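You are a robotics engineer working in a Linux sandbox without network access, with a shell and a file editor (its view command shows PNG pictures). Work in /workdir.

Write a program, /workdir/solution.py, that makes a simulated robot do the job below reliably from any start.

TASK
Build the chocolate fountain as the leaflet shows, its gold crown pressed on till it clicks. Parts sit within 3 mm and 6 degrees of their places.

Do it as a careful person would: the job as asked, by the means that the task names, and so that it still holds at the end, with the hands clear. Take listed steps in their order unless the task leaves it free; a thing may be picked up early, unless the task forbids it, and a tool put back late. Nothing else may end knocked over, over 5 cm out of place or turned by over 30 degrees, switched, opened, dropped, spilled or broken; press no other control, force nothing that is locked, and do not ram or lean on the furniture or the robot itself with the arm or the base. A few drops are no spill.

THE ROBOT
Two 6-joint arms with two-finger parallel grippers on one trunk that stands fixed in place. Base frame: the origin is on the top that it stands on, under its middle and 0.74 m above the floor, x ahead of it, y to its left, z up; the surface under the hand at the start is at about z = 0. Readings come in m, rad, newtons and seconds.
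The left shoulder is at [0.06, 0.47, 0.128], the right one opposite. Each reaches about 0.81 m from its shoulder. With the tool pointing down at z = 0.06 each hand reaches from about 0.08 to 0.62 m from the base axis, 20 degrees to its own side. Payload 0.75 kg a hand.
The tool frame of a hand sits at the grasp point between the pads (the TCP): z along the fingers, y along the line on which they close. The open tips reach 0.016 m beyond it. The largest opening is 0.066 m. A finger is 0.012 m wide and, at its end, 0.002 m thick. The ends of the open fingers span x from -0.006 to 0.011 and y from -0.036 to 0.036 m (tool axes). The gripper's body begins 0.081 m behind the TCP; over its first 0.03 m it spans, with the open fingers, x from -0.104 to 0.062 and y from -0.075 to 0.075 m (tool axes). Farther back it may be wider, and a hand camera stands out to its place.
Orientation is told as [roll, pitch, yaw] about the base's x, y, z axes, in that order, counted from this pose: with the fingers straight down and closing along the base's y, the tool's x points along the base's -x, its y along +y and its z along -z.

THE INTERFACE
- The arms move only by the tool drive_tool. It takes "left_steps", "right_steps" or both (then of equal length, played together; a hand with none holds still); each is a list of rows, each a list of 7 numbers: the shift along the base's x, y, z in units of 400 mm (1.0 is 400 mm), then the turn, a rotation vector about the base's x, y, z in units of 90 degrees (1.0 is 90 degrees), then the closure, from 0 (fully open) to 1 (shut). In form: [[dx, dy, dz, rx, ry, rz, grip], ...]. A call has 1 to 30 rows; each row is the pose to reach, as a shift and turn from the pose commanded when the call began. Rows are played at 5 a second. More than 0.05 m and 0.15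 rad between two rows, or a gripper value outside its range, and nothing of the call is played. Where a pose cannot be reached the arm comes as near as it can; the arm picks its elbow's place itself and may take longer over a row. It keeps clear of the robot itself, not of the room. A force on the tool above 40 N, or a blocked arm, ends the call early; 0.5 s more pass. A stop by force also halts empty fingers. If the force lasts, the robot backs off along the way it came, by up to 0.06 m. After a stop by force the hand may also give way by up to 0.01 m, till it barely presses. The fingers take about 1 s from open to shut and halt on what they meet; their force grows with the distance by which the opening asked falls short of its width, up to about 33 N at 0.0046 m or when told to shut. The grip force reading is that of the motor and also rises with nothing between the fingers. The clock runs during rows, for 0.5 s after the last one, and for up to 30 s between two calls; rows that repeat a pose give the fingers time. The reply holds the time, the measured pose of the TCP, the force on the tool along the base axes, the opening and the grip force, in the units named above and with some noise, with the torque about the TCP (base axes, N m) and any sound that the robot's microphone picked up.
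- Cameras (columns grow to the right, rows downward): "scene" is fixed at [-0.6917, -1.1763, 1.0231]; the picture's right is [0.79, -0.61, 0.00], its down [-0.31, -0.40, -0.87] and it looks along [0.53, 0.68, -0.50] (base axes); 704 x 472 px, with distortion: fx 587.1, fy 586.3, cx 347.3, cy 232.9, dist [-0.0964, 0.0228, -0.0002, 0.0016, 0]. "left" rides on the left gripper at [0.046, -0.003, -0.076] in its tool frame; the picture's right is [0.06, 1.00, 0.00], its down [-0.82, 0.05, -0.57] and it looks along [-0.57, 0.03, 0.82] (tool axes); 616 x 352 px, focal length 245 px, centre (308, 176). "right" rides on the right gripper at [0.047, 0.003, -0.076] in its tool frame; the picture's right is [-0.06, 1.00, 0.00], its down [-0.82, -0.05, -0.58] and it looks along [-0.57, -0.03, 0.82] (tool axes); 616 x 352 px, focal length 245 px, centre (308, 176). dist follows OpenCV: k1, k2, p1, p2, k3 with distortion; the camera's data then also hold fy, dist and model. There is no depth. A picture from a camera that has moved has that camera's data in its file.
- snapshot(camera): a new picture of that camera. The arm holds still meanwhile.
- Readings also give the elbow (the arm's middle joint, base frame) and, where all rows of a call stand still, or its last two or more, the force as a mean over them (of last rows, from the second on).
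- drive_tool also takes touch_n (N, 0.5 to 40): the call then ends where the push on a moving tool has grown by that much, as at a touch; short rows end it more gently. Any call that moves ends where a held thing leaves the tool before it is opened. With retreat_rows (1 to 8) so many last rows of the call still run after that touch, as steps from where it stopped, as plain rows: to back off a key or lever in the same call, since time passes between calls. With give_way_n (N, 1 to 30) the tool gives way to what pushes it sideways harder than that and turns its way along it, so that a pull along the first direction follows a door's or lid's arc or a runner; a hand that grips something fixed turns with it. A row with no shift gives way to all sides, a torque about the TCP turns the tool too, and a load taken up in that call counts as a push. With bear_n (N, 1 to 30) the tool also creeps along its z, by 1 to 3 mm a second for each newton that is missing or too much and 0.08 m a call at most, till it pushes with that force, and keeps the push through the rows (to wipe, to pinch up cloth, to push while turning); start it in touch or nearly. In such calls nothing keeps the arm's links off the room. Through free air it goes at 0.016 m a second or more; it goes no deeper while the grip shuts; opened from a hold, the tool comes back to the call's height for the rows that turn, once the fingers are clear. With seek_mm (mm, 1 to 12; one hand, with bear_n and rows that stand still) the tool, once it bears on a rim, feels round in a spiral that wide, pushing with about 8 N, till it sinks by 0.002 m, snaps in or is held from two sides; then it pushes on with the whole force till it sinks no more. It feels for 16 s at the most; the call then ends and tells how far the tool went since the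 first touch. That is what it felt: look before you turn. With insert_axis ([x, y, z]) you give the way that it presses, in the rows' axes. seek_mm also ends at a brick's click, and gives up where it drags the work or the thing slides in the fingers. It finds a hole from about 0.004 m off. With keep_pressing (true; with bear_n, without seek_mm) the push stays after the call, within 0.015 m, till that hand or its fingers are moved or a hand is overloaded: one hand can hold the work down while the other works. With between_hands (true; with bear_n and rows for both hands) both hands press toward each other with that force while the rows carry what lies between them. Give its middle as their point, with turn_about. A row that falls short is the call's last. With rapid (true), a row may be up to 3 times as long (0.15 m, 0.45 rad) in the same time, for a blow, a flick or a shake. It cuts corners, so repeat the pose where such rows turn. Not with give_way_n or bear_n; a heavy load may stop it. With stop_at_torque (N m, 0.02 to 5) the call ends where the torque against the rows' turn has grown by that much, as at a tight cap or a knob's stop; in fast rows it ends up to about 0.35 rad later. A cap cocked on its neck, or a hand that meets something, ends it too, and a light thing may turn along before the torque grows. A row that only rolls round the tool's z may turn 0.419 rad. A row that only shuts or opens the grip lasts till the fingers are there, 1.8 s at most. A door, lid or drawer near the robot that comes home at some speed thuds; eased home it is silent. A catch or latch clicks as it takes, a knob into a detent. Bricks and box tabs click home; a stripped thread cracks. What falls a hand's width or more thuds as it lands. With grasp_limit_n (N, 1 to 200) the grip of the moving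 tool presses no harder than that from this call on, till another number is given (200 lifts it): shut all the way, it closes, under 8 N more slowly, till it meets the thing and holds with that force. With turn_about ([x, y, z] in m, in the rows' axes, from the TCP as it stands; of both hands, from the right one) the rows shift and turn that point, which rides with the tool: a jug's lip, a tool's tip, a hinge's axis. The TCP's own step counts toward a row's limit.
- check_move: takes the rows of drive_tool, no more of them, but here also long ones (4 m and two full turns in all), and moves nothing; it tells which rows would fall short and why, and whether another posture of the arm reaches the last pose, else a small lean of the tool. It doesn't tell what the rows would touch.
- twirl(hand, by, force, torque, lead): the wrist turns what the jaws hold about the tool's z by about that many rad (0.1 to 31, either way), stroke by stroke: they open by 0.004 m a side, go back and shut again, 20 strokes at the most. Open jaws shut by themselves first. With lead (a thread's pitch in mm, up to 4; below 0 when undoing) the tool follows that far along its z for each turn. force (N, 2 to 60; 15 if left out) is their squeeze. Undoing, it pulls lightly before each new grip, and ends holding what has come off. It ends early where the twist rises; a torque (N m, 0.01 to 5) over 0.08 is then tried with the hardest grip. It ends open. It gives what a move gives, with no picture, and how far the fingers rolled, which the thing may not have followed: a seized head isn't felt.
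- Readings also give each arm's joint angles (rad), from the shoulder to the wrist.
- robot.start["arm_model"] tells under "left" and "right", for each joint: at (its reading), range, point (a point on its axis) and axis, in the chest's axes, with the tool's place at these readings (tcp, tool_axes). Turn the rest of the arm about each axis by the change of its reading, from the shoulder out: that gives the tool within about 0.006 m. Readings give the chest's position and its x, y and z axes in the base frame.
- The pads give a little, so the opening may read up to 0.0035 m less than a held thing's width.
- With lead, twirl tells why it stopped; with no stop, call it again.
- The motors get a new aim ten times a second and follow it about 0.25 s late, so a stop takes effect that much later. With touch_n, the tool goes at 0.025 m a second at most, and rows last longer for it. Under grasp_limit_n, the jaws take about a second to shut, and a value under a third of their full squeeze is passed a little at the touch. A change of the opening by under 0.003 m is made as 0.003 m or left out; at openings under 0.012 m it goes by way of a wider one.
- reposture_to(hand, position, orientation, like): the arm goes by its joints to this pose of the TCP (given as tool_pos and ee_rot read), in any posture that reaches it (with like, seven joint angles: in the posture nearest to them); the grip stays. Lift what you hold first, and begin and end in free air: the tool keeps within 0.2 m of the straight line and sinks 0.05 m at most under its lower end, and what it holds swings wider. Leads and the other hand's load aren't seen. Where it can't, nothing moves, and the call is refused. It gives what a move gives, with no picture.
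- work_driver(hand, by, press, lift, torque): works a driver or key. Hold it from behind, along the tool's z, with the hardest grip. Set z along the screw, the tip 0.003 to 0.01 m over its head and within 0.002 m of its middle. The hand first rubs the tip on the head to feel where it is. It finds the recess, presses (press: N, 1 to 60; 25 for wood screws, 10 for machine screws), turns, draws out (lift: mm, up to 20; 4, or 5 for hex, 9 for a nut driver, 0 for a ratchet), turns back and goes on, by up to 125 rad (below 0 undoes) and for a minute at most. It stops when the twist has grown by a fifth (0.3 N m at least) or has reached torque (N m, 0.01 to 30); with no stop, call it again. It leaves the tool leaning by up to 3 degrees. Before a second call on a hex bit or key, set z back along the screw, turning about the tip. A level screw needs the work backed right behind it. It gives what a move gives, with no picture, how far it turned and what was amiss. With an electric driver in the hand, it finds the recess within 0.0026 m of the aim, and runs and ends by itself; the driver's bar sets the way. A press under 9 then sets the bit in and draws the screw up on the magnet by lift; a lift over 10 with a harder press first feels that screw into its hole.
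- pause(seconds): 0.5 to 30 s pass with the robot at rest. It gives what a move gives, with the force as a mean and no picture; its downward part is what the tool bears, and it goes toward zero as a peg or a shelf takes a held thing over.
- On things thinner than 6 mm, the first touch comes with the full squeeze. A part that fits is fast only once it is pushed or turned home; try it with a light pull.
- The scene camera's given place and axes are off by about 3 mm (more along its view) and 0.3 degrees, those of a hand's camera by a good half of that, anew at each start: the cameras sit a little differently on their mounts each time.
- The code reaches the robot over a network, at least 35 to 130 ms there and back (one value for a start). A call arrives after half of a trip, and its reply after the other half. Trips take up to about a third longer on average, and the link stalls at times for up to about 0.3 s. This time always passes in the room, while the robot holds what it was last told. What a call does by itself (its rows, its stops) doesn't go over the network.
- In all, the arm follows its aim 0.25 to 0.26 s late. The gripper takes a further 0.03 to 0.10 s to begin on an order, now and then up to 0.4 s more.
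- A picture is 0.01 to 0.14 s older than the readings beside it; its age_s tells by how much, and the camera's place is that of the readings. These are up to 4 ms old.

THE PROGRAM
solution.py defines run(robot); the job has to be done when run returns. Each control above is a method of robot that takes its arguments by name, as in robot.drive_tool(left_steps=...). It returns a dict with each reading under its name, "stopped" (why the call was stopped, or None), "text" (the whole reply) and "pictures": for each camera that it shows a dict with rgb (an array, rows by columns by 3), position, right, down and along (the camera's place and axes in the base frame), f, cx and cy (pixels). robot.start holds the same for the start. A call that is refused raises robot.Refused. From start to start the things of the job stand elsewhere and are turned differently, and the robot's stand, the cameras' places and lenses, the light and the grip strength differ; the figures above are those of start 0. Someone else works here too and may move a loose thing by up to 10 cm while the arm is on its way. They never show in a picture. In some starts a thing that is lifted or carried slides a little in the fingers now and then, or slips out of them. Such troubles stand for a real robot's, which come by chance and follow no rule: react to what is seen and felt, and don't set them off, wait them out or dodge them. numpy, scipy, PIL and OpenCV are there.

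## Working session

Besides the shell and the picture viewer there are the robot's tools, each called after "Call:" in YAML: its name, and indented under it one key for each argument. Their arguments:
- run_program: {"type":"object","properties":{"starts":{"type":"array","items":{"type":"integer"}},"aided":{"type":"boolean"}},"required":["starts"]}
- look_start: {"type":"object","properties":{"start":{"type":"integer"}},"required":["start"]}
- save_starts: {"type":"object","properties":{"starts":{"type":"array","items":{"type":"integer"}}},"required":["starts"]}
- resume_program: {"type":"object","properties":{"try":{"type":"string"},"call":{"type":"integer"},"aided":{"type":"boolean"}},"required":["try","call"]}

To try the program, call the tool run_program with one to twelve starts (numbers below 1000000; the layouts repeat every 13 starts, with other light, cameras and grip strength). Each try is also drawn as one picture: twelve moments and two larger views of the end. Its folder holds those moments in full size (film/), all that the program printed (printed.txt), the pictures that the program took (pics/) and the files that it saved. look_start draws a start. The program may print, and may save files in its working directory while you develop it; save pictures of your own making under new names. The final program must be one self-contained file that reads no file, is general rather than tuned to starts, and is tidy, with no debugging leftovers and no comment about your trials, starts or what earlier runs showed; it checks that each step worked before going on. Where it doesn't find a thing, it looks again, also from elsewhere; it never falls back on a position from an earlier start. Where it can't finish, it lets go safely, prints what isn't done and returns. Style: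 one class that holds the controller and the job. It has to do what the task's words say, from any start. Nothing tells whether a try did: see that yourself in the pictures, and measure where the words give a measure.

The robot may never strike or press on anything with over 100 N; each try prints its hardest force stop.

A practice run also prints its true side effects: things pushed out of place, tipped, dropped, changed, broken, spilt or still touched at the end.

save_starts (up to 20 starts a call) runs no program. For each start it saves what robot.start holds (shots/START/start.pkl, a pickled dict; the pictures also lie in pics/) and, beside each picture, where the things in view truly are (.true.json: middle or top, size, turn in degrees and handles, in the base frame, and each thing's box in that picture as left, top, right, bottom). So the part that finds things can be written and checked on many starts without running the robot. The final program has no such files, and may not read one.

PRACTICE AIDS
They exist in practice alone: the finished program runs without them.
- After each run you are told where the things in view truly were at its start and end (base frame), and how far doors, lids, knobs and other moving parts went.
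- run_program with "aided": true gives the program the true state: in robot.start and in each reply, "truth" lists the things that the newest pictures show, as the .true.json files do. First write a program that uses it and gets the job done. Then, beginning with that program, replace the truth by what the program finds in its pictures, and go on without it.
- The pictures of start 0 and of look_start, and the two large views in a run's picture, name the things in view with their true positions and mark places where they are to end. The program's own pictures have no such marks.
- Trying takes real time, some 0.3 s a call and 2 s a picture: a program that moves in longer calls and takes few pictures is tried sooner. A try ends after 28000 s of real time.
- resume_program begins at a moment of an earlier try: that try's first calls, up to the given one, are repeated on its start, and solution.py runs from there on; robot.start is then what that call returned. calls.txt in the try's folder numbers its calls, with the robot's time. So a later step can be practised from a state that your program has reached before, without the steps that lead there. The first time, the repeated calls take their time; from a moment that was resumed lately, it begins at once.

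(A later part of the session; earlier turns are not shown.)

```bash
cd /workdir && sed -n 420,800p solution.py
```

```text
def edge_normals(points, tangents):
    along = unit(tangents[..., :2] * points[..., 2:] - points[..., :2] * tangents[..., 2:])
    return np.stack([-along[..., 1], along[..., 0]], -1)


def nearest_edges(view, pixels, normals, reach):
    """For each pixel, the offset along its normal to the likeliest edge, and that edge's weight."""
    t = np.arange(-reach - 1, reach + 1.01, 0.5)
    line = pixels[:, None] + normals[:, None] * t[:, None]
    sideways = np.c_[-normals[:, 1], normals[:, 0]][:, None]
    colours = sum(cv2.remap(view.image, (line + k * sideways).astype(np.float32), None, cv2.INTER_CUBIC,
                            borderMode=cv2.BORDER_REPLICATE) for k in (-1, 0, 1)) / 3
    slope = np.sqrt(((colours[:, 2:] - colours[:, :-2]) ** 2).mean(2))
    a, b, c, t = slope[:, :-2], slope[:, 1:-1], slope[:, 2:], t[2:-2]
    peak = (b >= a) & (b > c) & (b > 2.5)
    best = np.arange(len(pixels)), (peak * b / (b + 8) * np.exp(-0.5 * (t / (0.8 * reach)) ** 2)).argmax(1)
    a, b, c = a[best], b[best], c[best]
    return t[best[1]] + 0.25 * (a - c) / np.minimum(a - 2 * b + c, -1e-6) * peak[best], \
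        peak[best] * b * b / (b * b + 36)


def pixel_slopes(view, points, normals, centre):
    """How far each point moves along its normal, in pixels, for a twist about centre."""
    depth = points[:, 2:]
    slope = np.c_[normals, -(normals * points[:, :2]).sum(1, keepdims=True) / depth] * view.f / depth
    return np.c_[slope, np.cross(points - centre, slope)]


def refine(view, points, tangents, centre, prior, twist, reaches):
    """Moves edge points onto the picture's edges. prior is the twist's information matrix."""
    for reach in reaches:
        T = motion(twist, centre)
        moved = carry(T, points)
        normals = edge_normals(moved, tangents @ T[:3, :3].T)
        offsets, strength = nearest_edges(view, project(view, moved), normals, reach)
        slopes, step = pixel_slopes(view, moved, normals, centre + twist[:3]), np.zeros(6)
        for _ in range(4):
            misses = offsets - slopes @ step
            weights = strength / (1 + (misses / (0.3 * reach)) ** 2) / EDGE_NOISE ** 2
            information = slopes.T @ (slopes * weights[:, None])
            step = np.linalg.solve(information + prior, slopes.T @ (weights * offsets) - prior @ twist)
        twist = twist + step
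    found, surprise = (strength * (np.abs(offsets - slopes @ step) < 0.7)).mean(), twist @ prior @ twist
    return Record(twist=twist, information=information, score=found - 0.004 * surprise, surprise=surprise)


def shape_changes(slopes, spread, most=200):
    """Twists that cover the covariance spread, so close together that edges move by few pixels between them."""
    values, vectors = np.linalg.eigh(spread)
    root = vectors * np.sqrt(np.maximum(values, 0))
    _, blurs, mixes = np.linalg.svd(slopes @ root / np.sqrt(len(slopes)), full_matrices=False)
    step = 1.6
    while np.prod(2 * np.floor(2.5 * blurs / step) + 1) > most:
        step *= 1.1
    stops = np.array(list(itertools.product(*(np.arange(-count, count + 1) * step / max(blur, 0.1)
                                              for blur, count in zip(blurs, np.floor(2.5 * blurs / step))))))
    return stops[np.linalg.norm(stops, axis=1) < 2.8] @ mixes @ root.T


def likely_twists(view, points, tangents, centre, spread, keep=5):
    """Twists within the covariance spread at which the points lie on many edges of their direction.

    A swing about the camera only shifts the picture, so all swings are tried at once with a template.
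    """
    sway = pixel_slopes(view, np.array([centre, centre]), np.eye(2), centre)
    swing = twist_basis(-centre)[:, 3:5]
    swing = swing @ np.linalg.inv(sway @ swing)
    sway_spread, rest = sway @ spread @ sway.T + 0.25 * np.eye(2), np.eye(6) - swing @ sway
    reach = int(min(90, 3 + 3.5 * np.sqrt(np.diag(sway_spread).max())))
    border = reach + 60
    field = cv2.copyMakeBorder(cv2.GaussianBlur(view.directions, (0, 0), 1.2), *[border] * 4, cv2.BORDER_CONSTANT)
    shifts = np.dstack(np.meshgrid(*[np.arange(-reach, reach + 1)] * 2))
    penalty = 0.002 * ((shifts @ np.linalg.inv(sway_spread)) * shifts).sum(2)
    found, slopes = [], pixel_slopes(view, points, edge_normals(points, tangents), centre)
    for twist in shape_changes(slopes, rest @ spread @ rest.T):
        T = motion(twist, centre)
        moved = carry(T, points)
        nx, ny = edge_normals(moved, tangents @ T[:3, :3].T).T
        pixels = np.clip(np.round(project(view, moved)), -59, view.size + 58).astype(int)
        low, high = pixels.min(0), pixels.max(0)
        template = np.zeros((*(high - low + 1)[::-1], 2), np.float32)
        np.add.at(template, tuple((pixels - low).T[::-1]), np.c_[nx * nx - ny * ny, 2 * nx * ny])
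        (left, top), (right, bottom) = low + border - reach, high + border + reach + 1
        fit = cv2.matchTemplate(field[top:bottom, left:right], template, cv2.TM_CCORR) / len(points) - penalty
        for _ in range(2):
            best = np.unravel_index(fit.argmax(), fit.shape)
            found.append((fit[best], twist, shifts[best]))
            fit[np.abs(shifts - shifts[best]).max(2) < 4] = -1
    twists = []
    for _, twist, shift in sorted(found, key=lambda entry: -entry[0])[:keep]:
        wanted = project(view, centre + twist[:3]) + shift
        for _ in range(3):
            twist = twist + swing @ (wanted - project(view, centre + twist[:3]))
        twists.append(twist)
    return twists


def tint_map(view, tint):
    red, green, blue = np.moveaxis(view.image, 2, 0)
    if tint == "red":
        return (red > 1.8 * green) & (red > 1.6 * blue) & (red > 45)
    if tint == "gold":
        return (red > 1.9 * blue) & (green > 1.5 * blue) & (green > 0.55 * red) & (red > 45)
    return view.image.max(2) < 0.45 * np.percentile(green, 85)


def read_map(view, layer, points):
    """A map's values where the points show, and whether they do."""
    seen = in_picture(view, points)
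    column, row = np.moveaxis(np.where(seen[..., None], project(view, points) + 0.5, 0).astype(int), -1, 0)
    return layer[row, column], seen & view.free[row, column]


def edge_support(view, points, tangents):
    """For each set of edge points: the mean agreement with the picture, times the share seen; and that share."""
    directions, seen = read_map(view, view.soft, points)
    nx, ny = np.moveaxis(edge_normals(points, tangents), -1, 0)
    agreement = directions[..., 0] * (nx * nx - ny * ny) + directions[..., 1] * 2 * nx * ny
    return (agreement * seen).mean(-1), seen.mean(-1)


def sketches(shape, count=144):
    """Edge points and tangents of a turned thing, for eyes ever farther off its axis by SLANT_STEP."""
    eyes = 0.4 * about(1, -np.arange(SLANT_STEP / 2, np.pi, SLANT_STEP)) @ UP + shape.height / 2 * UP
    edges = [np.stack(outline(shape, eye, shape.radius / 12)) for eye in eyes]
    return np.array([both[:, np.linspace(0, both.shape[1] - 1, count).astype(int)] for both in edges], np.float32)


def turned_support(view, shape, sketch, poses):
    """edge_support for a turned thing at each of the poses, lessened where its colour is missing."""
    T = inverse(view.camera) @ poses
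    middle = T[:, :3, 3] + T[:, :3, 2] * shape.height / 2
    showing = in_picture(view, middle, -30) & (np.linalg.norm(middle, axis=1) < 0.62)
    eye = -np.einsum("ni,nij->nj", unit(middle[showing]), T[showing, :3, :3])
    spin, pitch = yaw_of(-eye), shape.helix[1] if shape.helix else 0
    T = (T[showing] @ pose(np.outer(pitch * spin / (2 * np.pi), UP), about(2, spin))).astype(np.float32)
    points, tangents = np.swapaxes(sketch[(np.arccos(eye[:, 2]) / SLANT_STEP).astype(int)], 0, 1)
    support, share = np.zeros((2, len(poses)))
    support[showing], share[showing] = edge_support(view, carry(T, points), tangents @ np.swapaxes(T[:, :3, :3], 1, 2))
    if shape.tint:
        probes = np.vstack([ring(r, z, np.arange(8) * np.pi / 4) for r, z in shape.probes])
        tinted, seen = read_map(view, tint_map(view, shape.tint), carry(T, probes))
        support[showing] *= np.minimum(1, 1.6 * (tinted & seen).sum(1) / np.maximum(seen.sum(1), 1))
    return support, share


def leaflet_support(view, places, yaw):
    T = inverse(view.camera) @ pose(places, about(2, yaw))
    return edge_support(view, carry(T, LEAFLET_BORDER), np.tile(unit(LEAFLET_SIDES), (16, 1)) @ T[0, :3, :3].T)


def grid(xs, ys, step, height=0.0):
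    x, y = np.meshgrid(np.arange(*xs, step), np.arange(*ys, step))
    return np.c_[x.ravel(), y.ravel(), np.full(x.size, height)]


def likely_poses(views, shape, tilt, places):
    """Scores and poses at which a turned thing, resting at a tilt on one of the places, best explains the pictures."""
    sketch, scores, poses = sketches(shape), [], []
    turns = (6 if shape.helix else 1) + int(np.pi * max(shape.height, 2 * shape.radius) * np.sin(tilt) / (8 * MM))
    for yaw in np.arange(turns) * 2 * np.pi / turns:
        T = pose(places, about(2, yaw)) @ resting(shape, tilt)
        support, share = np.sum([turned_support(view, shape, sketch[:, :, ::3], T) for view in views], axis=0)
        best = np.argsort(-support / (share + 0.5))[:1000]
        scores.append((support / (share + 0.5))[best])
        poses.append(T[best])
    score, poses, peaks = np.concatenate(scores), np.concatenate(poses), []
    ends, most = carry(poses, np.outer([0, shape.height], UP)), 8 + turns // 2
    for _ in range(most):
        peaks.append(poses[score.argmax()])
        score[np.linalg.norm(ends - ends[score.argmax()], axis=2).max(1) < max(0.015, shape.height / 5)] = -1
    around = shifted(np.array(peaks)[:, None], grid((-4.5 * MM, 5 * MM), (-4.5 * MM, 5 * MM), 1.5 * MM))
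    support, share = np.stack([turned_support(view, shape, sketch, around.reshape(-1, 4, 4)) for view in views],
                              axis=1).reshape(2, len(views), most, -1)
    scores = support.max(2).sum(0) / (share.mean(2).sum(0) + 0.4)
    return list(zip(scores, around[np.arange(most), support.sum(0).argmax(1)]))


# ---------------------------------------------------------------- the workplace and the steps

TABLE = ((0.03, 0.74), (-0.68, 0.56))
CLUTTER_HEIGHT, TALLEST_THING, ROLLING_WAY = 0.08, 0.18, 0.25
SHOULDER_GIVE = 0.0036
REST = (20, 0.22, 0.33, 10)
SURVEY = ((70, 0.22, 0.31, -10), (70, 0.14, 0.31, 0), (-10, 0.14, 0.31, 0), (0, 0.26, 0.31, -10),
          (40, 0.22, 0.31, -10), (30, 0.34, 0.31, 0), (20, 0.38, 0.31, 20), (40, 0.42, 0.31, 0))
SURVEY_TURNS = (0, 10, -10)
CALIBRATION = ((0, 50), (35, 45), (-35, 45), (0, 35))
SEARCH = ((0, 60), (45, 55), (-45, 55))
SIDE_VIEWS = ((0, 30), (40, 30), (-40, 30))
SIGHT_OFF_FINGERS = 0.2
APPROACH, CLOSING_IN, LIFT, LOAD_SWAY = (0.09, 0.045, 0.018), (0.008, 0.003, 0.0), 0.06, 20 * DEG
PRESS_GAP, PRESS_STEP, PRESS_LIMIT = 34 * MM, 6 * MM, 38
EMPTY_GAP, SPARE_GAP, OVER_TABLE = 1.5 * MM, 26 * MM, 3 * MM
HANDY_REACH = 0.36
SEATED = np.array([4, 4, 2.5]) * MM
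ATTEMPTS, TRIES_PER_HOLD = 10, 3
AUGER_TURNS = (10 * DEG, 50 * DEG, 30 * DEG)
FINGER_CORNER, PAD_WIDTH = np.array([10, 0, 15]) * MM, 13 * MM
ALL_YAWS, RESCUE_TILTS = np.arange(0, 360, 7.5) * DEG, np.arange(60, 226, 15) * DEG
MEETING_PLACES = (0.22, -0.12, 0.28), (0.42, 0.12, 0.4)


def part(tilts, gates, **lengths):
    return Record(tilts=np.array(tilts) * DEG, gates=[(onto, mm * MM) for onto, mm in gates.items()],
                  **{key: mm * MM for key, mm in lengths.items()})


def rescue(width, along, depth, off=0, cant=0):
    return Record(width=width * MM, along=along * MM, depth=depth * MM, off=off * MM, cant=cant * DEG)


# In the leaflet's order. A part is gripped where it is width thick, the fingers leaning by one of tilts,
# their lowest corner tip above its foot and their ends depth beyond its axis. Its hole's mouth lies mouth
# above its foot, and its foot ends seat above the table. On the way down, the mouth meets a close fit on
# each thing named in gates, so far above the seat.
PARTS = {
    "basin": part((30, 35, 40), {"base": 32}, width=31, tip=11, depth=17, mouth=0, seat=70),
    "auger": part((35, 42, 49), {"base": 13}, width=26, tip=75, depth=16, mouth=0, seat=102),
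    "column": part((54, 58, 62, 66), {"auger": 146, "basin": 26}, width=48, tip=64, depth=16, mouth=0, seat=74),
    "large tier": part((46, 50, 54), {"column": 35}, width=55, tip=24, depth=10, mouth=20, seat=112),
    "medium tier": part((46, 50, 54), {"column": 32}, width=50, tip=21, depth=10, mouth=17, seat=150),
    "small tier": part((42, 46, 50, 54), {"column": 30}, width=45, tip=18, depth=10, mouth=14, seat=185),
    "crown": part((42, 46, 50, 54), {"column": 9}, width=58, tip=14, depth=14, mouth=0, seat=220),
    "guide": part((0, 15, 30, 42, 50), {"auger": 21, "column": 8}, width=20, tip=20, depth=11, mouth=0, seat=226),
}

# The tilts at which a fallen part may rest on the table or lean on another one.
FALLS = {"basin": (15,), "auger": (90,), "column": (94,), "large tier": (15, 165, 180), "medium tier": (15, 165, 180),
         "small tier": (15, 165, 180), "crown": (77, 180), "guide": (59, 110, 180)}

# An overturned part is lifted where it is width thick, along from its foot and off its axis,
# the fingers canted like its wall and their ends depth beyond that point.
RESCUES = {
    "auger": [rescue(26, 12, 6), rescue(26, 40, 6), rescue(6, 133, 6)],
    "column": [rescue(53, 25, 14), rescue(38, 140, 12)],
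    "large tier": [rescue(5, 7, 5, off=62, cant=33)],
    "medium tier": [rescue(5, 6, 4, off=50.3, cant=29)],
    "small tier": [rescue(5, 5, 3, off=39.5, cant=24)],
    "crown": [rescue(46, 6, 8)],
    "guide": [rescue(37, 9, 7)],
}

# ---------------------------------------------------------------- the controller and the job

ARM_ERRORS = {
    "offset": np.array([0.9, 0.9, 0.9, 3.5, 3.5, 3.5]) * DEG,
    "sag": np.array([0.001, 0.003, 0.008, 0.008]),
    "stand": np.array([5 * MM] * 3 + [0.3 * DEG] * 2),
    "mount": np.array([1.5 * MM] * 3 + [0.2 * DEG] * 3),
    "drift": np.array([0.4 * MM] * 3 + [0.08 * DEG] * 3),
    "load": np.zeros(4),
}
READING_NOISE = np.array([0.12 * MM] * 3 + [0.03 * DEG] * 3)
SURE_FIT, GOOD_FIT, FAINT_FIT = 0.55, 0.4, 0.3
SURE_FIND, FAINT_FIND, LEAFLET_SUPPORT = 0.66, 0.5, 0.06


def spread(level, height, tilt, yaw=0.0):
    """Standard deviations of a pose, from millimetres and degrees."""
    return np.array([level * MM, level * MM, height * MM, tilt * DEG, tilt * DEG, yaw * DEG])


ON_TABLE, LYING, ON_PEG, ON_TOWER = spread(2.5, 0.1, 0.1), spread(3, 4, 4), spread(0.5, 0.5, 1), spread(1.5, 4, 3)
IN_HAND = np.array([1 * MM] * 3 + [1 * DEG] * 3)
CREEP = np.array([0.35 * MM, 0.05 * MM, 0.35 * MM, 0.2 * DEG, 0.5 * DEG, 0.2 * DEG])
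SLIP = np.array([4 * MM, 0.3 * MM, 4 * MM, 0.4 * DEG, 5 * DEG, 0.4 * DEG])
SLIDES, SWINGS = np.arange(8, 41, 8) * MM, np.array([-28, -14, 14, 28]) * DEG


class FountainBuilder:
    """Estimates where everything is, moves the two arms and does the steps of the leaflet."""

    def __init__(self, robot):
        self.robot = robot
        self.slots, deviations = {}, []
        blocks = [((hand, kind), sigma) for hand in HANDS for kind, sigma in ARM_ERRORS.items()]
        for key, sigma in blocks + [(name, np.zeros(6)) for name in SHAPES]:
            self.slots[key] = slice(len(deviations), len(deviations) + len(sigma))
            deviations += list(sigma)
        self.x, self.P = np.zeros(len(deviations)), np.diag(np.square(deviations))
        self.things, self.leaflet, self.tower, self.floor = {}, None, ["base"], TALLEST_THING
        self.motors, self.gap, self.mount = {}, {}, {}
        self.clicked, self.base_seen = False, True
        self.tries_left, self.origin, self.failed_approaches = 0, np.eye(4), []
        self.troubles, self.survey_turns = (RuntimeError, robot.Refused), itertools.cycle(SURVEY_TURNS)
        self.grip = dict.fromkeys(HANDS, 0.0)
        self.take(robot.start)
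        for hand in HANDS:
            picture = robot.start["pictures"][hand]
            axes = Rotation.from_matrix(np.array([picture[k] for k in ("right", "down", "along")]).T)
            self.mount[hand] = inverse(chain(hand, self.motors[hand])[0]) @ pose(picture["position"], axes.as_matrix())

    # ------------------------------------------------------------ what is known

    def take(self, reply):
        """Takes over the readings of a reply."""
        self.reply, motors = self.listen(reply), {}
        for hand in HANDS:
            coarse = np.delete(np.array(reply[hand + "_joint angles"], float), 2)
            R = Rotation.from_euler("xyz", reply[hand + "_ee_rot"]).as_matrix() @ FINGERS_DOWN
            fine = joint_angles(hand, pose(reply[hand + "_tool_pos"], R))
            motors[hand] = fine if np.abs(fine - coarse).max() < 0.02 else coarse
        self.assume(motors, {hand: reply[hand + "_finger_gap"] for hand in HANDS})
        return reply

    def listen(self, reply):
        heard = [line for line in reply.get("text", "").splitlines() if line.startswith("heard")]
        self.clicked |= any("snap" in line or "click" in line for line in heard)
        return reply

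    def assume(self, motors, gap):
        """Puts the arms' model into a posture. The error that the model leaves fades with the way gone."""
        for hand, before in self.motors.items():
            way = np.abs(motors[hand] - before) @ [0.5, 0.5, 0.4, 0.1, 0.2, 0.05]
            if way > 0:
                kept, slot = np.exp(-way / 0.3), self.slots[hand, "drift"]
                self.x[slot] *= kept
                self.P[slot] *= kept
                self.P[:, slot] *= kept
                self.P[slot, slot] += np.diag((1 - kept ** 2) * ARM_ERRORS["drift"] ** 2 + READING_NOISE ** 2)
        self.motors, self.gap = motors, gap

    @contextmanager
    def as_in(self, view):
        """Puts the arms' model back to where a picture was taken, for the time being."""
        now = self.motors, self.gap
        self.assume(view.motors, view.gap)
        yield
        self.assume(*now)

    def error(self, hand, kind):
        return self.x[self.slots[hand, kind]]

    def reset(self, key, root):
        """Forgets some errors; root is a square root of their new covariance."""
        slot = self.slots[key]
        self.x[slot] = self.P[slot] = self.P[:, slot] = 0
        self.P[slot, slot] = root @ root.T

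    def loosen(self, key, sigma):
        """Adds doubt about a thing's pose; a held thing turns about the grasp point."""
        thing = self.things[key]
        basis = twist_basis(-thing.pose[:3, 3] * (thing.parent in HANDS)) * sigma
        self.P[self.slots[key], self.slots[key]] += basis @ basis.T

    def play(self, hand, q):
        """By how much the links stand off the motors' angles."""
        own, load = gravity_torques(hand, q)
        return self.error(hand, "offset") + np.r_[0, self.error(hand, "sag") * own + self.error(hand, "load") * load, 0]

    def joints(self, hand):
        return self.motors[hand] + self.play(hand, self.motors[hand])

    def stand(self, hand):
        return motion(np.r_[self.error(hand, "stand"), 0], SHOULDER[hand])

    def frame(self, name):
        """The pose of a tool or a thing, and its twist about the origin per unit of each error."""
        J = np.zeros((6, len(self.x)))
        if name is None:
            return np.eye(4), J
        if name in HANDS:
            T, origins, axes = chain(name, self.joints(name))
            T, hinges = self.stand(name) @ T, np.c_[np.cross(origins, axes), axes].T
            own, load = gravity_torques(name, self.motors[name])
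            columns = {"offset": hinges, "sag": hinges[:, 1:5] * own, "load": hinges[:, 1:5] * load,
                       "stand": twist_basis(SHOULDER[name])[:, :5], "drift": twist_basis(T[:3, 3])}
            for kind, block in columns.items():
                J[:, self.slots[name, kind]] = block
            return motion(self.error(name, "drift"), T[:3, 3]) @ T, J
        return self.attached(self.things[name].parent, self.things[name].pose, name)

    def attached(self, parent, local, key):
        T, J = self.frame(parent)
        placed = T @ motion(self.x[self.slots[key]], local[:3, 3]) @ local
        J[:, self.slots[key]] = twist_basis(placed[:3, 3], T[:3, :3])
        return placed, J

    def camera(self, hand):
        return self.attached(hand, self.mount[hand], (hand, "mount"))
```

```bash
cd /workdir && sed -n 800,1130p solution.py
```

```text
        return self.attached(hand, self.mount[hand], (hand, "mount"))

    def where(self, name):
        return self.frame(name)[0]

    def put(self, name, parent, T, sigma):
        """From now on a thing rides on parent (None: the table); sigma is in its own axes."""
        local = inverse(self.where(parent)) @ T
        self.things[name] = Record(parent=parent, pose=local)
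        self.reset(name, twist_basis(np.zeros(3), local[:3, :3]) * sigma)

    # ------------------------------------------------------------ seeing

    def look(self, hand):
        view = develop(self.listen(self.robot.snapshot(camera=hand))["pictures"][hand])
        view.hand, view.place, view.motors, view.gap = hand, self.where(hand)[:3, 3], self.motors, self.gap
        return view

    def hand_shadows(self, hand, to_camera):
        """The hands' convex pieces in the camera's frame, a little enlarged."""
        hulls = []
        for owner in HANDS:
            T, own = to_camera @ self.where(owner), owner == hand
            for corners in hand_hulls(self.gap[owner])[:4 if own else None]:
                hulls.append(half_spaces(carry(T, corners)) - [0, 0, 0, (1.2 if own else 2.5) * MM])
        return hulls

    def edges_in_view(self, view, names, change=np.eye(4)):
        """The points and tangents of those edges that nothing known would hide after a change of the things' pose."""
        to_camera = inverse(self.camera(view.hand)[0])
        poses = {name: to_camera @ self.where(name) for name in self.things}
        hulls, points, tangents = self.hand_shadows(view.hand, to_camera), [], []
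        for name in names:
            T = change @ poses[name]
            eye = inverse(T)[:3, 3]
            spacing = 2.5 * np.linalg.norm(eye - UP * SHAPES[name].height / 2) / view.f
            local, along = outline(SHAPES[name], eye, spacing)
            placed = carry(T, local)
            seen = in_picture(view, placed)
            for planes in hulls:
                seen[seen] = ~hidden_by_hull(planes, placed[seen])
            for other in poses.keys() - {name}:
                back = inverse(change @ poses[other] if other in names else poses[other])
                seen[seen] = ~hidden_by_turned(SHAPES[other].section, carry(back, placed[seen]), back[:3, 3], -0.3 * MM)
            points.append(carry(poses[name], local[seen]))
            tangents.append(along[seen] @ poses[name][:3, :3].T)
        return np.vstack(points), np.vstack(tangents)

    def in_camera(self, hand, name, centre):
        """A thing's pose in a camera's frame, and its twist about centre per unit of each error."""
        (camera, J_camera), (T, J) = self.camera(hand), self.frame(name)
        basis = twist_basis(carry(camera, centre[None])[0], camera[:3, :3])
        return inverse(camera) @ T, np.linalg.solve(basis, J - J_camera)

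    def measure(self, view, name, least=GOOD_FIT):
        """Fits a thing to a picture and learns from a good fit; tells whether it was one."""
        with self.as_in(view):
            fit = self.fit(view, name)
            good = fit.score >= least * SHAPES[name].clarity
            if good:
                self.learn(view.hand, name, fit)
        return good

    def follow(self, view, name, sigma, least=GOOD_FIT, moves=()):
        """Like measure, for a thing that may have been moved by about sigma, or by that much more than one of moves."""
        with self.as_in(view):
            thing, before = self.things[name], self.P.copy()
            start, options = thing.pose, [(self.fit(view, name), 0, thing.pose, before)]
            self.loosen(name, sigma)
            for move, cost in [(np.eye(4), 0.04)] + [(move, 0.1) for move in moves]:
                thing.pose = move @ start
                options.append((self.fit(view, name), cost, thing.pose, self.P))
            fit, _, thing.pose, self.P = max(options, key=lambda option: option[0].score - option[1])
            good = fit.score >= least * SHAPES[name].clarity
            if good:
                self.learn(view.hand, name, fit)
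            else:
                thing.pose, self.P = start, before
        return good

    def near(self, views, name):
        """The views that were taken near a thing."""
        return [view for view in views if np.linalg.norm(self.where(name)[:3, 3] - view.place) < 0.45]

    def scores(self, views, name):
        """How well a thing fits each of the near views in which it should show."""
        scores = []
        for view in self.near(views, name):
            with self.as_in(view):
                scores.append(self.fit(view, name).score)
        return [score for score in scores if score]

    def confirm(self, views, name):
        """Learns from the near views that show a thing well; tells whether there was one."""
        return sum(self.measure(view, name) for view in self.near(views, name)) > 0

    def guess(self, views, name, parent, poses, sigma):
        """Puts a thing at that one of the poses on which two views agree best; tells whether it is sure."""
        def agreement(T):
            self.put(name, parent, T, sigma)
            return min(sorted(self.scores(views, name) + [0])[-min(2, len(views)):])

        if SHAPES[name].helix:
            poses = [T @ pose(np.zeros(3), about(2, yaw)) for T in poses for yaw in np.arange(0, 360, 30) * DEG]
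            sigma = sigma + spread(0, 0, 0, 15)
        return agreement(max(poses, key=agreement)) >= SURE_FIT * SHAPES[name].clarity

    def fit(self, view, name):
        """The likeliest pose of a thing in a picture; the base stands for all that is built on it."""
        names = self.tower if name == "base" else [name]
        points, tangents = self.edges_in_view(view, names)
        if len(points) < 25:
            return Record(score=0)
        centre = points.mean(0)
        start, J = self.in_camera(view.hand, name, centre)
        size, away = np.linalg.norm(points - centre, axis=1).mean(), np.linalg.norm(centre)
        pixel, sight = away / view.f, np.r_[centre / away, 0, 0, 0]
        noise = (np.diag([(0.1 * MM) ** 2 + (0.15 * pixel) ** 2] * 3 + [(0.3 * pixel / size) ** 2] * 3)
                 + np.outer(sight, sight) * (0.25 * pixel * away / size) ** 2)
        doubt = J @ self.P @ J.T + noise
        prior = np.linalg.inv(1.5 * doubt)
        fits = [refine(view, points, tangents, centre, prior, twist, (3, 3, 2, 1.5))
                for twist in likely_twists(view, points[::2], tangents[::2], centre, doubt)]
        best = max(fits, key=lambda fit: fit.score)
        change = motion(best.twist, centre)
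        if np.linalg.norm(carry(change, points) - points, axis=1).max() > 6 * pixel:
            edges = self.edges_in_view(view, names, change)
            if len(edges[0]) > 0.6 * len(points):
                best = refine(view, *edges, centre, prior, best.twist, (4, 3, 3, 2, 1.5))
        best.centre, best.noise, best.pose = centre, noise, motion(best.twist, centre) @ start
        best.pull = prior @ best.twist
        return best

    def learn(self, hand, name, fit):
        """The iterated Kalman update by a fitted pose."""
        before, H = self.x.copy(), fit.information
        for _ in range(3):
            T, J = self.in_camera(hand, name, fit.centre)
            gain = self.P @ J.T @ np.linalg.inv(np.eye(6) + H @ (J @ self.P @ J.T + fit.noise))
            self.x = before + gain @ (H @ (twist_between(T, fit.pose, fit.centre) + J @ (self.x - before)) + fit.pull)
        self.P = self.P - gain @ H @ J @ self.P
        self.P = (self.P + self.P.T) / 2

    # ------------------------------------------------------------ planning

    def held(self, hand):
        return next((name for name, thing in self.things.items() if thing.parent == hand), None)

    def reach(self, hand, T):
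        """Joint angles that truly bring the tool to the poses T; NaN where they come too near a limit."""
        q = joint_angles(hand, inverse(self.stand(hand)) @ T)
        motors = q - self.error(hand, "offset")
        fine = ((motors > JOINT_LOW + 0.1) & (motors < JOINT_HIGH - 0.1)).all(-1) & (motors[..., 2] > 0.55)
        return np.where(fine[..., None], q, np.nan)

    def balls(self, hand, q, gap=None):
        """Balls that cover the fingers, the palm, the forearm, the upper arm and what is held."""
        groups = list(arm_balls(hand, q, self.gap[hand] if gap is None else gap))
        name = self.held(hand)
        if name:
            cover = surface_balls(SHAPES[name])
            centres = carry(chain(hand, q)[0] @ inverse(self.where(hand)) @ self.where(name), cover[:, :3])
            groups.append(np.concatenate([centres, np.broadcast_to(cover[:, 3:], centres[..., :1].shape)], -1))
        stand = self.stand(hand)
        return [np.concatenate([carry(stand, group[..., :3]), group[..., 3:]], -1) for group in groups]

    def clearance(self, hand, q, near=(), gap=None, avoid=None):
        """The least free space round an arm in each posture.

        The fingers and their load may touch the things named in near, and then the load may touch the table;
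        the hand is steered by sight of these things, so the space to them and to the table counts threefold.
        avoid are balls to keep away from; by default the other arm as it stands.
        """
        fingers, palm, forearm, upper, *load = self.balls(hand, q, gap)
        front, back = np.concatenate([fingers, *load], -2), np.concatenate([palm, forearm], -2)
        both = np.concatenate([front, back], -2)
        whole = np.concatenate([both, upper[..., 3:, :]], -2)
        x, y, z, radius = np.moveaxis(back if near and not load else whole, -1, 0)
        low = back if near else both
        own = np.linalg.norm(both[..., :-forearm.shape[-2], None, :3] - upper[..., None, :, :3], axis=-1)
        spaces = [low[..., 2] - low[..., 3] - self.floor, TABLE[0][1] - x - radius,
                  np.maximum(np.minimum(TABLE[1][1] - y, y - TABLE[1][0]), z - CLUTTER_HEIGHT) - radius,
                  own.min(-1) - 0.04 - both[..., :-forearm.shape[-2], 3],
                  3 * (fingers[..., 2] - fingers[..., 3] - OVER_TABLE)]
        spaces += [distance_to(shape, T, both[..., :3]) - both[..., 3] for shape, T in FIXTURES]
        for name, thing in self.things.items():
            if thing.parent not in HANDS:
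                balls, worth = (back, 3) if name in near else (whole, 1)
                spaces.append(worth * (distance_to(SHAPES[name], self.where(name), balls[..., :3]) - balls[..., 3]))
        if self.leaflet is not None:
            local = carry(inverse(self.leaflet), whole[..., :3])
            spaces.append((local @ LEAFLET_HULL[:, :3].T + LEAFLET_HULL[:, 3]).max(-1) - whole[..., 3] - 0.01)
        if avoid is None:
            avoid = np.vstack(self.balls(OTHER[hand], self.joints(OTHER[hand])))
        least = np.min([space.min(-1) for space in spaces], axis=0)
        return np.minimum(least, ball_gap(whole, avoid)) if len(avoid) else least

    def rate(self, hand, T, wanted=0.03, **conditions):
        """For each sequence of poses, its joint angles, its clearance and how well it suits the arm."""
        q = self.reach(hand, T)
        with np.errstate(invalid="ignore"):
            fine = (q[..., 4] > 0.22).all(-1) & (np.abs(np.diff(q, axis=-2)) < 1.2).all((-1, -2))
        space, merit = np.full((2,) + fine.shape, -np.inf)
        if fine.any():
            good = q[fine]
            space[fine] = self.clearance(hand, good, **conditions).min(-1)
            merit[fine] = (np.minimum(space[fine], wanted) + 0.02 * np.minimum(good[..., 4].min(-1), 0.55)
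                           + 0.02 * np.minimum(good[..., 2].min(-1), 1.3)
                           - 0.002 * np.abs(good[..., [3, 5]]).mean(-2).sum(-1)
                           + 0.02 * np.minimum(np.minimum(good - JOINT_LOW, JOINT_HIGH - good).min((-1, -2)), 0.5))
        return q, space, merit

    def routes(self, hand, start, goal):
        """Yields lists of postures that lead from start to goal, the plainest first."""
        def tool(q):
            return self.stand(hand) @ chain(hand, q)[0]

        def raised(q, height):
            same = self.reach(hand, shifted(tool(q), height * UP))
            return same if np.abs(same - q).max() < 1.5 else q - [0, 2 * height, 0, 0, 0, 0]

        def straight(a, b):
            twist = twist_between(tool(a), tool(b), tool(a)[:3, 3])
            return [self.reach(hand, motion(share * twist, tool(a)[:3, 3]) @ tool(a)) for share in (0.25, 0.5, 0.75)]

        def length(stops):
            return np.linalg.norm(np.diff(tool(stops)[:, :3, 3], axis=0), axis=1).sum() + 0.02 * len(stops)

        starts, goals = ([[]] + [[raised(q, height)] for height in (0.06, 0.13, 0.2, 0.28)] for q in (start, goal))
        plain = [np.array([start, *a, *middle, *b, goal]) for a, b in itertools.product(starts, goals)
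                 for middle in ([], straight([start, *a][-1], [*b, goal][0]))]
        yield from sorted((stops for stops in plain if np.isfinite(stops).all()), key=length)
        random = np.random.default_rng(0)
        for size in np.linspace(0.1, 0.5, 80):
            a, b = (raised(q, random.uniform(0, 0.2)) for q in (start, goal))
            via = (a + b) / 2 + size * random.normal([0, -0.7, 0, 0, 0, 0], 1)
            via[4] = max(via[4], 0.25)
            yield [start, a, np.clip(via, JOINT_LOW + 0.3, JOINT_HIGH - 0.3), b, goal]

    def route(self, hand, goal, margin=0.03):
        """A route with more free space the farther it lies from both ends, on which a load hardly sways."""
        start, best = self.joints(hand), (-0.4 * margin, None)
        ends, up = self.clearance(hand, np.array([start, goal])) - 3 * MM, chain(hand, start)[0][2, :3]
        sway = min(np.pi, LOAD_SWAY + np.arccos(np.clip(chain(hand, goal)[0][2, :3] @ up, -1, 1)))
        for stops in self.routes(hand, start, goal):
            q = np.vstack([np.linspace(a, b, 2 + int(np.abs(b - a).max() / 0.04)) for a, b in zip(stops, stops[1:])])
            T = chain(hand, q)[0]
            way = np.r_[0, np.linalg.norm(np.diff(T[:, :3, 3], axis=0), axis=1).cumsum()]
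            needed = np.minimum(margin, np.minimum(ends[0] + 0.1 * way, ends[1] + 0.1 * (way[-1] - way)))
            slack = (self.clearance(hand, q) - needed).min()
            if self.held(hand):
                slack = min(slack, 0.02 * ((T[:, 2, :3] @ up).min() - np.cos(sway)) + 1e-9)
            if slack >= 0:
                return stops
            best = max(best, (slack, stops), key=lambda option: option[0])
        if best[1] is None:
            raise RuntimeError(f"the {hand} arm has no free way")
        return best[1]

    # ------------------------------------------------------------ moving

    def aim(self, hand, q):
        """The motor angles to ask for, so that the links come to rest at q."""
        return q - self.play(hand, q) - [0, SHOULDER_GIVE * gravity_torques(hand, q)[0][0], 0, 0, 0, 0]

    def travel(self, hand, goal):
        """Goes through free air to a posture, in hops so short that the arm keeps to the route."""
        stops = self.route(hand, goal)
        for a, b in zip(stops, stops[1:]):
            count = int(np.ceil((np.abs(b - a) * [1, 1, 1, 0.5, 0.7, 0.4]).max() / 0.7 - 1e-6))
            for q in np.linspace(a, b, count + 1)[1:]:
                self.hop(hand, q)

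    def hop(self, hand, q, halvings=2):
        """Goes to a near posture; in two halves where the robot finds no way."""
        motors = self.aim(hand, q)
        T = chain(hand, motors)[0]
        try:
            self.check(self.robot.reposture_to(
                hand=hand, position=T[:3, 3].tolist(), like=np.insert(motors, 2, 0).tolist(),
                orientation=Rotation.from_matrix(T[:3, :3] @ FINGERS_DOWN).as_euler("xyz").tolist()))
        except self.robot.Refused:
            if not halvings:
                raise
            for stop in ((self.joints(hand) + q) / 2, q):
                self.hop(hand, stop, halvings - 1)

    def drive(self, hand, twists, **options):
        """Plays rows of shifts and turns, counted from the pose now commanded; returns the reply."""
        rows = np.c_[twists[:, :3] / 0.4, twists[:, 3:] / (np.pi / 2), np.full(len(twists), self.grip[hand])]
        return self.robot.drive_tool(**{hand + "_steps": rows.tolist()}, **options)

    def check(self, reply):
        """Takes over a reply, and objects if the move was stopped or a hold has given way."""
        before = self.gap
        self.take(reply)
        for hand in HANDS:
            if self.held(hand) and self.gap[hand] < before[hand] - 2.5 * MM:
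                raise RuntimeError(f"the {self.held(hand)} has slipped")
        if reply["stopped"]:
            raise RuntimeError(reply["stopped"])

    def shift(self, hand, step, turn=np.zeros(3), pace=10 * MM):
        """Moves the tool in a straight line, by pace in each row."""
        count = int(min(29, 1 + max(np.linalg.norm(step) / pace, np.linalg.norm(turn) / 0.05)))
        share = np.minimum(np.arange(1, count + 2) / count, 1)[:, None]
        self.check(self.drive(hand, share * np.r_[step, turn]))

    def steer(self, hand, goal, slack=1.5 * DEG, pace=10 * MM):
        """Moves the tool by what it lacks of the pose goal; a turn smaller than slack is left out."""
        now = self.where(hand)
        twist = twist_between(now, goal, now[:3, 3])
        self.shift(hand, twist[:3], twist[3:] * (np.linalg.norm(twist[3:]) > slack), pace)

    def go(self, hand, goal, within, pace=10 * MM):
        """Steers again and again, since the joints' friction holds the tool back."""
        for _ in range(6):
            if self.miss(hand, goal) > within:
                self.steer(hand, goal, pace=pace)

    def miss(self, hand, goal):
        return np.linalg.norm(self.where(hand)[:3, 3] - goal[:3, 3])

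    def open_to(self, hand, gap):
        self.grip[hand] = float(np.clip(1 - gap / OPENING, 0, 1))
        self.check(self.drive(hand, np.zeros((1, 6))))

    def posture(self, hand, heading, radius, height, tilt):
        """Joint angles with the tool at radius from the shoulder; heading counts toward the robot's middle."""
        yaw = -SIDE[hand] * heading * DEG
        place = SHOULDER[hand] * [1, 1, 0] + [radius * np.cos(yaw), radius * np.sin(yaw), height]
```

```bash
cd /workdir && sed -n 1130,1460p solution.py
```

```text
        place = SHOULDER[hand] * [1, 1, 0] + [radius * np.cos(yaw), radius * np.sin(yaw), height]
        return joint_angles(hand, pose(place, attitude(yaw, tilt * DEG)))

    def rest(self, hand):
        self.travel(hand, self.posture(hand, *REST))

    def hand_for(self, place):
        """The hand that is nearer to a place, with the other one put out of its way."""
        hand = min(HANDS, key=lambda hand: np.linalg.norm(place - SHOULDER[hand]))
        self.rest(OTHER[hand])
        return hand

    def face(self, hand, target, yaw, dip, distance, margin=0.035, **conditions):
        """Aims a camera at target, as nearly as it can along that yaw and dip and from that distance.

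        The target shows beside the fingers. Tells whether there was room.
        """
        mount = self.mount[hand]
        sight = mount[:3, :3] @ [0, -np.sin(SIGHT_OFF_FINGERS), np.cos(SIGHT_OFF_FINGERS)]
        aside, steeper, farther = (axis.ravel() for axis in np.meshgrid(
            np.arange(-90, 91, 15) * DEG, np.arange(-8, 25, 8) * DEG, np.arange(0, 0.2, 0.022)))
        R = attitude(yaw + aside, np.pi / 2 - dip - steeper - np.arctan2(-sight[0], sight[2]))
        places = target - np.einsum("nij,nj->ni", R, mount[:3, 3] + (distance + farther)[:, None] * sight)
        q, space, merit = self.rate(hand, pose(places, R)[:, None], margin + 5 * MM, **conditions)
        merit -= 0.1 * farther + 0.015 * np.abs(aside) + 0.025 * np.abs(steeper)
        best = np.where(space > margin, merit, -np.inf).argmax()
        if space[best] > margin:
            self.travel(hand, q[best, 0])
        return space[best] > margin


    # ------------------------------------------------------------ finding the things

    def survey(self):
        """Pictures of the table from above, from other places each time."""
        views, turn = [], next(self.survey_turns)
        for hand in HANDS:
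            self.rest(OTHER[hand])
            for heading, *others in SURVEY:
                self.travel(hand, self.posture(hand, heading + turn, *others))
                views.append(self.look(hand))
        return views

    def look_round(self, hand, target, distance, angles):
        """Yields views of target; angles are pairs of a yaw off the shoulder's line and a dip, in degrees."""
        for side, dip in angles:
            if self.face(hand, target, yaw_of(target - SHOULDER[hand]) + side * DEG, dip * DEG, distance):
                yield self.look(hand)

    def locate(self, views, covers=()):
        """Notes in each view where its camera was and which pixels are free of the hands and of covers.

        A cover is given by points all over its surface.
        """
        for view in views:
            with self.as_in(view):
                view.camera = self.camera(view.hand)[0]
                hulls = self.hand_shadows(view.hand, inverse(view.camera))
            pixels = grid((2, view.size[0]), (2, view.size[1]), 4)
            rays = (pixels - np.r_[view.centre, 0]) / view.f + UP
            hidden = np.any([hidden_by_hull(planes, 0.3 * rays) for planes in hulls], axis=0)
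            free = cv2.resize((~hidden).astype(np.uint8).reshape(len(np.unique(pixels[:, 1])), -1),
                              tuple(view.size), interpolation=cv2.INTER_NEAREST)
            for points in (carry(inverse(view.camera), cover) for cover in covers):
                if points[:, 2].max() > 0.015:
                    border = cv2.convexHull(project(view, points[points[:, 2] > 0.015]).astype(np.int32))
                    cv2.polylines(cv2.fillConvexPoly(free, border, 0), [border], True, 0, 9)
            view.free, view.soft = free > 0, cv2.GaussianBlur(view.directions, (0, 0), 1.3)
        return views

    def find_base(self, views):
        """Takes the biggest red patch on the table for the base."""
        patches = [(0, None)]
        for view in self.locate(views):
            red = cv2.morphologyEx(tint_map(view, "red").astype(np.uint8), cv2.MORPH_OPEN, np.ones((2, 2)))
            for contour in cv2.findContours(red, cv2.RETR_EXTERNAL, cv2.CHAIN_APPROX_SIMPLE)[0]:
                corners = (cv2.convexHull(contour)[:, 0] - view.centre) / view.f
                rays = np.c_[corners, np.ones(len(corners))] @ view.camera[:3, :3].T
                if len(rays) > 4 and unit(rays)[:, 2].max() < -0.35:
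                    spots = view.camera[:3, 3] + rays * (0.04 - view.camera[2, 3]) / rays[:, 2:]
                    middle, sides, _ = cv2.minAreaRect(spots[:, :2].astype(np.float32))
                    if TABLE[0][0] < middle[0] < TABLE[0][1] and TABLE[1][0] < middle[1] < TABLE[1][1]:
                        patches.append((min(sides), middle))
        width, middle = max(patches, key=lambda patch: patch[0])
        if width > 0.09:
            self.put("base", None, pose([*middle, 0]), spread(25, 0, 0))
        return width > 0.09

    def calibrate(self, hand):
        """Learns an arm's errors by looking at the base from several sides; returns the views that showed it."""
        views = self.look_round(hand, self.where("base")[:3, 3] + 0.05 * UP, 0.22, CALIBRATION)
        good = [view for view in views if self.measure(view, "base", SURE_FIT)]
        if len(good) < 2:
            raise RuntimeError(f"the {hand} camera cannot make out the base")
        return good

    def read_label(self, views):
        """Turns the base so that its x axis points to its label, as a corner of its hexagonal spindle does."""
        T, angles = self.where("base"), np.arange(360) * DEG
        redness, count = np.zeros((2, 360))
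        for view, height in itertools.product(self.locate(views), LABEL_HEIGHTS):
            points = carry(T, ring(LABEL_RADIUS, height, angles))
            colours, seen = read_map(view, view.image, carry(inverse(view.camera), points))
            seen &= (unit(view.camera[:3, 3] - points) * (ring(1, 0, angles) @ T[:3, :3].T)).sum(1) > 0.25
            redness += seen * (colours[:, 0] > 1.35 * colours[:, 1])
            count += seen
        label = (count - 2 * redness) / (count + 1)
        score = sum(np.roll(label, shift) for shift in range(-LABEL_SPAN // 2, LABEL_SPAN // 2 + 1))
        self.things["base"].pose[:3, :3] @= about(2, angles[score.argmax()])

    def vacant(self, places, name):
        """At which places a thing could stand, given the others that are known."""
        others = [(SHAPES[other], self.where(other))
                  for other, thing in self.things.items() if thing.parent is None and other != name]
        free = [np.linalg.norm(places - T[:3, 3], axis=-1) > 0.85 * (shape.radius + SHAPES[name].radius)
                for shape, T in others + FIXTURES]
        if self.leaflet is not None:
            local = (places - self.leaflet[:3, 3]) @ self.leaflet[:3, :3]
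            free.append((local[..., 0] < LEAFLET_FACE[0, 0]) | (np.abs(local[..., 1]) > LEAFLET_FACE[1, 1]))
        return np.all(free, axis=0)

    def find_leaflet(self, views):
        places, best = grid((0.3, TABLE[0][1]), (-0.5, 0.5), 5 * MM), (LEAFLET_SUPPORT, None)
        for yaw in np.arange(-10, 11, 2) * DEG:
            support, share = np.sum([leaflet_support(view, places, yaw) for view in views], axis=0)
            score = support / (share + 1)
            if score.max() > best[0]:
                best = score.max(), pose(places[score.argmax()], about(2, yaw))
        self.leaflet = best[1]

    def explore(self):
        """Finds the base, learns the arms' errors from it and finds all the parts."""
        views = self.survey()
        if not self.find_base(views):
            views += self.survey()
            if not self.find_base(views):
                raise RuntimeError("the base is not to be seen")
        close = []
        for hand in HANDS[::-1]:
            self.rest(OTHER[hand])
            close += self.calibrate(hand)
            self.rest(hand)
        self.read_label(close)
        self.find_leaflet(self.locate(views))
        for name in sorted(SHAPES.keys() - {"base", "auger"}, key=lambda name: -SHAPES[name].radius):
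            if not self.spot(views, name, SURE_FIND):
                self.search_table(name)
        self.put("auger", "holder", shifted(self.where("holder"), SHAPES["holder"].height * UP), ON_PEG)
        self.floor = 0

    def spot(self, views, name, least, tilts=(0,), region=TABLE):
        """Puts a thing on the table as the views bear out best, at one of tilts; tells whether they do so enough."""
        def merit(candidate):
            support, T = candidate
            self.put(name, None, T, LYING if abs(T[2, 2]) < 0.99 else ON_TABLE)
            scores = self.scores(views, name)
            return support / 2 + sum(scores) / (len(scores) + 0.5) - 0.05 * (T[2, 2] < 0.99)

        covers = [carry(self.where(other), surface_balls(SHAPES[other])[:, :3])
                  for other in self.things if other != name]
        if self.leaflet is not None:
            covers.append(carry(self.leaflet, LEAFLET_BORDER))
        places, views = grid(*region, 4 * MM), self.locate(views, covers)
        places = places[self.vacant(places, name)]
        candidates = [found for tilt in tilts for found in likely_poses(views, SHAPES[name], tilt, places)]
        return merit(max(candidates, key=merit)) >= least and self.confirm(views, name)

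    def search_table(self, name, tilts=(0,)):
        """Looks for a thing on the table, by turns round its likeliest place and all over. Returns the views."""
        last = self.where(name)[1, 3]
        everywhere = TABLE[0], (TABLE[1][0], max(TABLE[1][1], last + ROLLING_WAY))
        for least in (SURE_FIND, FAINT_FIND * SHAPES[name].clarity):
            place = self.where(name)[:3, 3] * [1, 1, 0]
            views = list(self.look_round(self.hand_for(place), place, 0.3, SEARCH))
            if len(views) > 1 and self.spot(views, name, least, tilts, place[:2, None] + [-0.15, 0.15]):
                return views
            views += self.survey()
            if self.spot(views, name, least, tilts, everywhere):
                return views
        raise RuntimeError(f"the {name} is not to be found")

    def search_tower(self, name):
        """Tells whether a part is on the tower, on its seat or stuck above it."""
        seat = self.seat(name)
        views = list(self.look_round(self.hand_for(seat), seat + SHAPES[name].height / 2 * UP, 0.2, SIDE_VIEWS))
        for view in views:
            self.measure(view, "base")
        heights = np.arange(0, PARTS[name].gates[0][1] + 5 * MM, 10 * MM)
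        poses = pose(seat + heights[:, None] * UP)
        return len(views) > 1 and self.guess(views, name, "base", poses, ON_TOWER) and self.confirm(views, name)

    def search_holder(self):
        """Finds the holder again and tells whether the auger is on it."""
        views = self.search_table("holder")
        top = shifted(self.where("holder"), SHAPES["holder"].height * UP)
        return self.guess(views, "auger", "holder", [top], ON_PEG)

    def search(self, name):
        """Finds a part that has left its place."""
        last = self.where(name)[:3, 3] * [1, 1, 0]
        self.floor = TALLEST_THING
        try:
            if np.linalg.norm(last - self.where("base")[:3, 3]) < 0.1 and self.search_tower(name):
                return self.accept(name)
            if name != "auger" or not self.search_holder():
                self.put(name, None, pose(last), ON_TABLE)
                self.search_table(name, np.r_[0, FALLS[name]] * DEG)
        except self.troubles:
            self.put(name, None, pose(last), ON_TABLE)
            raise
        finally:
            self.floor = 0

    def search_base(self, hand):
        views = self.look_round(hand, self.where("base")[:3, 3] + 0.05 * UP, 0.32, SEARCH)
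        self.base_seen = any(self.follow(view, "base", spread(40, 0, 0)) for view in views)
        if not self.base_seen:
            raise RuntimeError("the base is not to be found")
        if "auger" not in self.tower:
            self.read_label(self.calibrate(hand))

    # ------------------------------------------------------------ picking up

    def grasps(self, name, T, tilt, yaws=ALL_YAWS):
        """Tool poses that grip a part at T as for putting it on; yaws and tilt count in the part's frame."""
        R, past = attitude(yaws, tilt), PARTS[name].depth * np.sin(tilt) - PAD_WIDTH / 2 * np.cos(tilt)
        return T @ pose(ring(past, PARTS[name].tip, yaws) - R @ FINGER_CORNER, R)

    def seat(self, name):
        return self.where("base")[:3, 3] + PARTS[name].seat * UP

    def hover(self, name):
        """The height over its seat at which a part is well clear of the tower."""
        top = max(self.where(below)[2, 3] + SHAPES[below].height for below in self.tower)
        return top + 0.035 - PARTS[name].seat

    def way_down(self, name, seated):
        """For tool poses with the part on its seat: the ways from above the tower to there and away."""
        high = self.hover(name) * UP
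        return np.stack([shifted(seated, high), shifted(seated, high / 2), seated, backed(seated, 0.07)], 1)

    def allowed(self, hand, q, margin):
        """Whether the robot lets a hand come into a posture, and by margin nearer to its own foot."""
        now, T = chain(hand, self.motors[hand])[0], chain(hand, self.aim(hand, q))[0]
        step = T[:3, 3] - now[:3, 3] + margin * (unit((SHOULDER[hand] - T[:3, 3]) * [1, 1, 0]) - UP)
        row = np.r_[step / 0.4, rotation_vector(T[:3, :3] @ now[:3, :3].T) / (np.pi / 2), 0]
        return "no clear posture" not in self.robot.check_move(**{hand + "_steps": [row.tolist()]})["text"]

    def holds(self, hand, name):
        """Yields the holds for putting a part on, with the room and the ease that the arm would have at the tower."""
        for tilt in PARTS[name].tilts:
            way = self.way_down(name, self.grasps(name, pose(self.seat(name)), tilt))
            _, room, ease = self.rate(hand, way, near=[name] + self.tower, gap=PARTS[name].width, avoid=())
            direct = room[ease.argmax()] > 3 * MM
            room, ease = (room[ease.argmax()], ease.max()) if direct else (np.inf, 0)
            yield Record(grasps=self.grasps(name, self.where(name), tilt), width=PARTS[name].width, direct=direct,
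                         rescue=False, room=room, ease=ease + 0.01 * min(tilt, 30 * DEG))

    def rescues(self, name):
        """Yields the holds for lifting an overturned part; the best leave its top free for the other hand."""
        for spec, tilt in itertools.product(RESCUES.get(name, ()), RESCUE_TILTS):
            R = attitude(ALL_YAWS, tilt) @ about(0, spec.cant)
            ends = R @ (FINGER_CORNER - [PAD_WIDTH / 2, 0, spec.depth])
            yield Record(grasps=self.where(name) @ pose(ring(spec.off, spec.along, ALL_YAWS + np.pi / 2) - ends, R),
                         width=spec.width, direct=False, rescue=True, room=np.inf,
                         ease=-0.04 * np.cos(tilt) - 0.4 * spec.along)

    def plan(self, name):
        """Chooses the hand and the hold by which to take a part.

        A hold with which it cannot be put on comes last: it serves to hand it over or move it to a better spot.
        """
        T, parent, options = self.where(name), self.things[name].parent, []
        near = [name] + {"holder": ["holder"], "base": self.tower}.get(parent, [])
        lift, avoid = (0, np.vstack(self.balls(parent, self.joints(parent))[:4])) if parent in HANDS else (LIFT, ())
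        rescues = list(self.rescues(name)) if parent is None and overturned(T) else []
        for hand in [hand for hand in HANDS if hand != parent]:
            for hold in [*self.holds(hand, name), *rescues]:
                gap, lifted = min(OPENING, hold.width + SPARE_GAP), shifted(hold.grasps, lift * UP)
                way = np.stack([backed(hold.grasps, back) for back in (*APPROACH[:2], 0)] + [lifted], 1)
                q, space, merit = self.rate(hand, way, near=near, gap=gap, avoid=avoid)
                space = np.minimum(space, hold.room)
                merit += hold.ease + 2 * np.minimum(space, 12 * MM)
                for place in self.failed_approaches:
                    merit -= 0.02 * (np.linalg.norm(way[:, 1, :3, 3] - place, axis=1) < 0.025)
                options += [Record(hand=hand, grasp=hold.grasps[i], part=T, gap=gap, q=q[i], merit=merit[i],
                                   **vars(hold)) for i in np.flatnonzero(space > 3 * MM)]
        options.sort(key=lambda option: -option.merit)
        for direct, margin in itertools.product((True, False), (8 * MM, 3 * MM, 0)):
            for option in [option for option in options if option.direct == direct][:40]:
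                if self.allowed(option.hand, option.q[2], margin):
                    return option
        raise RuntimeError(f"no hand can get at the {name}")

    def sight(self, hand, name):
        """Makes sure that a thing still stands where it did, and corrects its place."""
        view, parent = self.look(hand), self.things[name].parent
        if SHAPES[name].helix:
            self.guess([view], name, parent, [self.where(name)], ON_PEG if parent == "holder" else LYING)
        if not self.follow(view, name, spread(6, 0, 0)):
            raise RuntimeError(f"the {name} is not where it was")

    def approach(self, plan, name):
        """Brings the open fingers round a part, steering by sight."""
        hand, parent = plan.hand, self.things[name].parent
        self.open_to(hand, plan.gap)
        if parent not in HANDS:
            self.rest(OTHER[hand])
            if self.face(hand, self.where(name)[:3, 3], yaw_of(-plan.grasp[:3, 0]), 55 * DEG, 0.3):
                self.sight(hand, "holder" if parent == "holder" else name)
        self.travel(hand, plan.q[0])
        for distances in [[back] for back in APPROACH] + [CLOSING_IN]:
            self.sight(hand, name)
            goal = axis_change(plan.part, self.where(name)) @ plan.grasp
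            for back in distances:
                self.steer(hand, backed(goal, back), slack=(1.5 if back in APPROACH else 4) * DEG)
        self.go(hand, goal, 2.5 * MM)
        if self.miss(hand, goal) > 3.5 * MM:
            raise RuntimeError(f"the fingers do not get round the {name}")

    def pick(self, name):
        """Takes a part from where it rests, or from the other hand."""
        plan, parent = self.plan(name), self.things[name].parent
        self.failed_approaches.append(backed(plan.grasp, APPROACH[1])[:3, 3])
        self.approach(plan, name)
        hand, T = plan.hand, self.where(name)
        self.open_to(hand, 0)
        if not max(EMPTY_GAP, plan.width - 6 * MM) < self.gap[hand] < plan.width + 3 * MM:
            raise RuntimeError(f"the fingers have no proper hold of the {name}")
        if parent != "base":
            self.origin = T if plan.rescue else pose(T[:3, 3] * [1, 1, 0])
```

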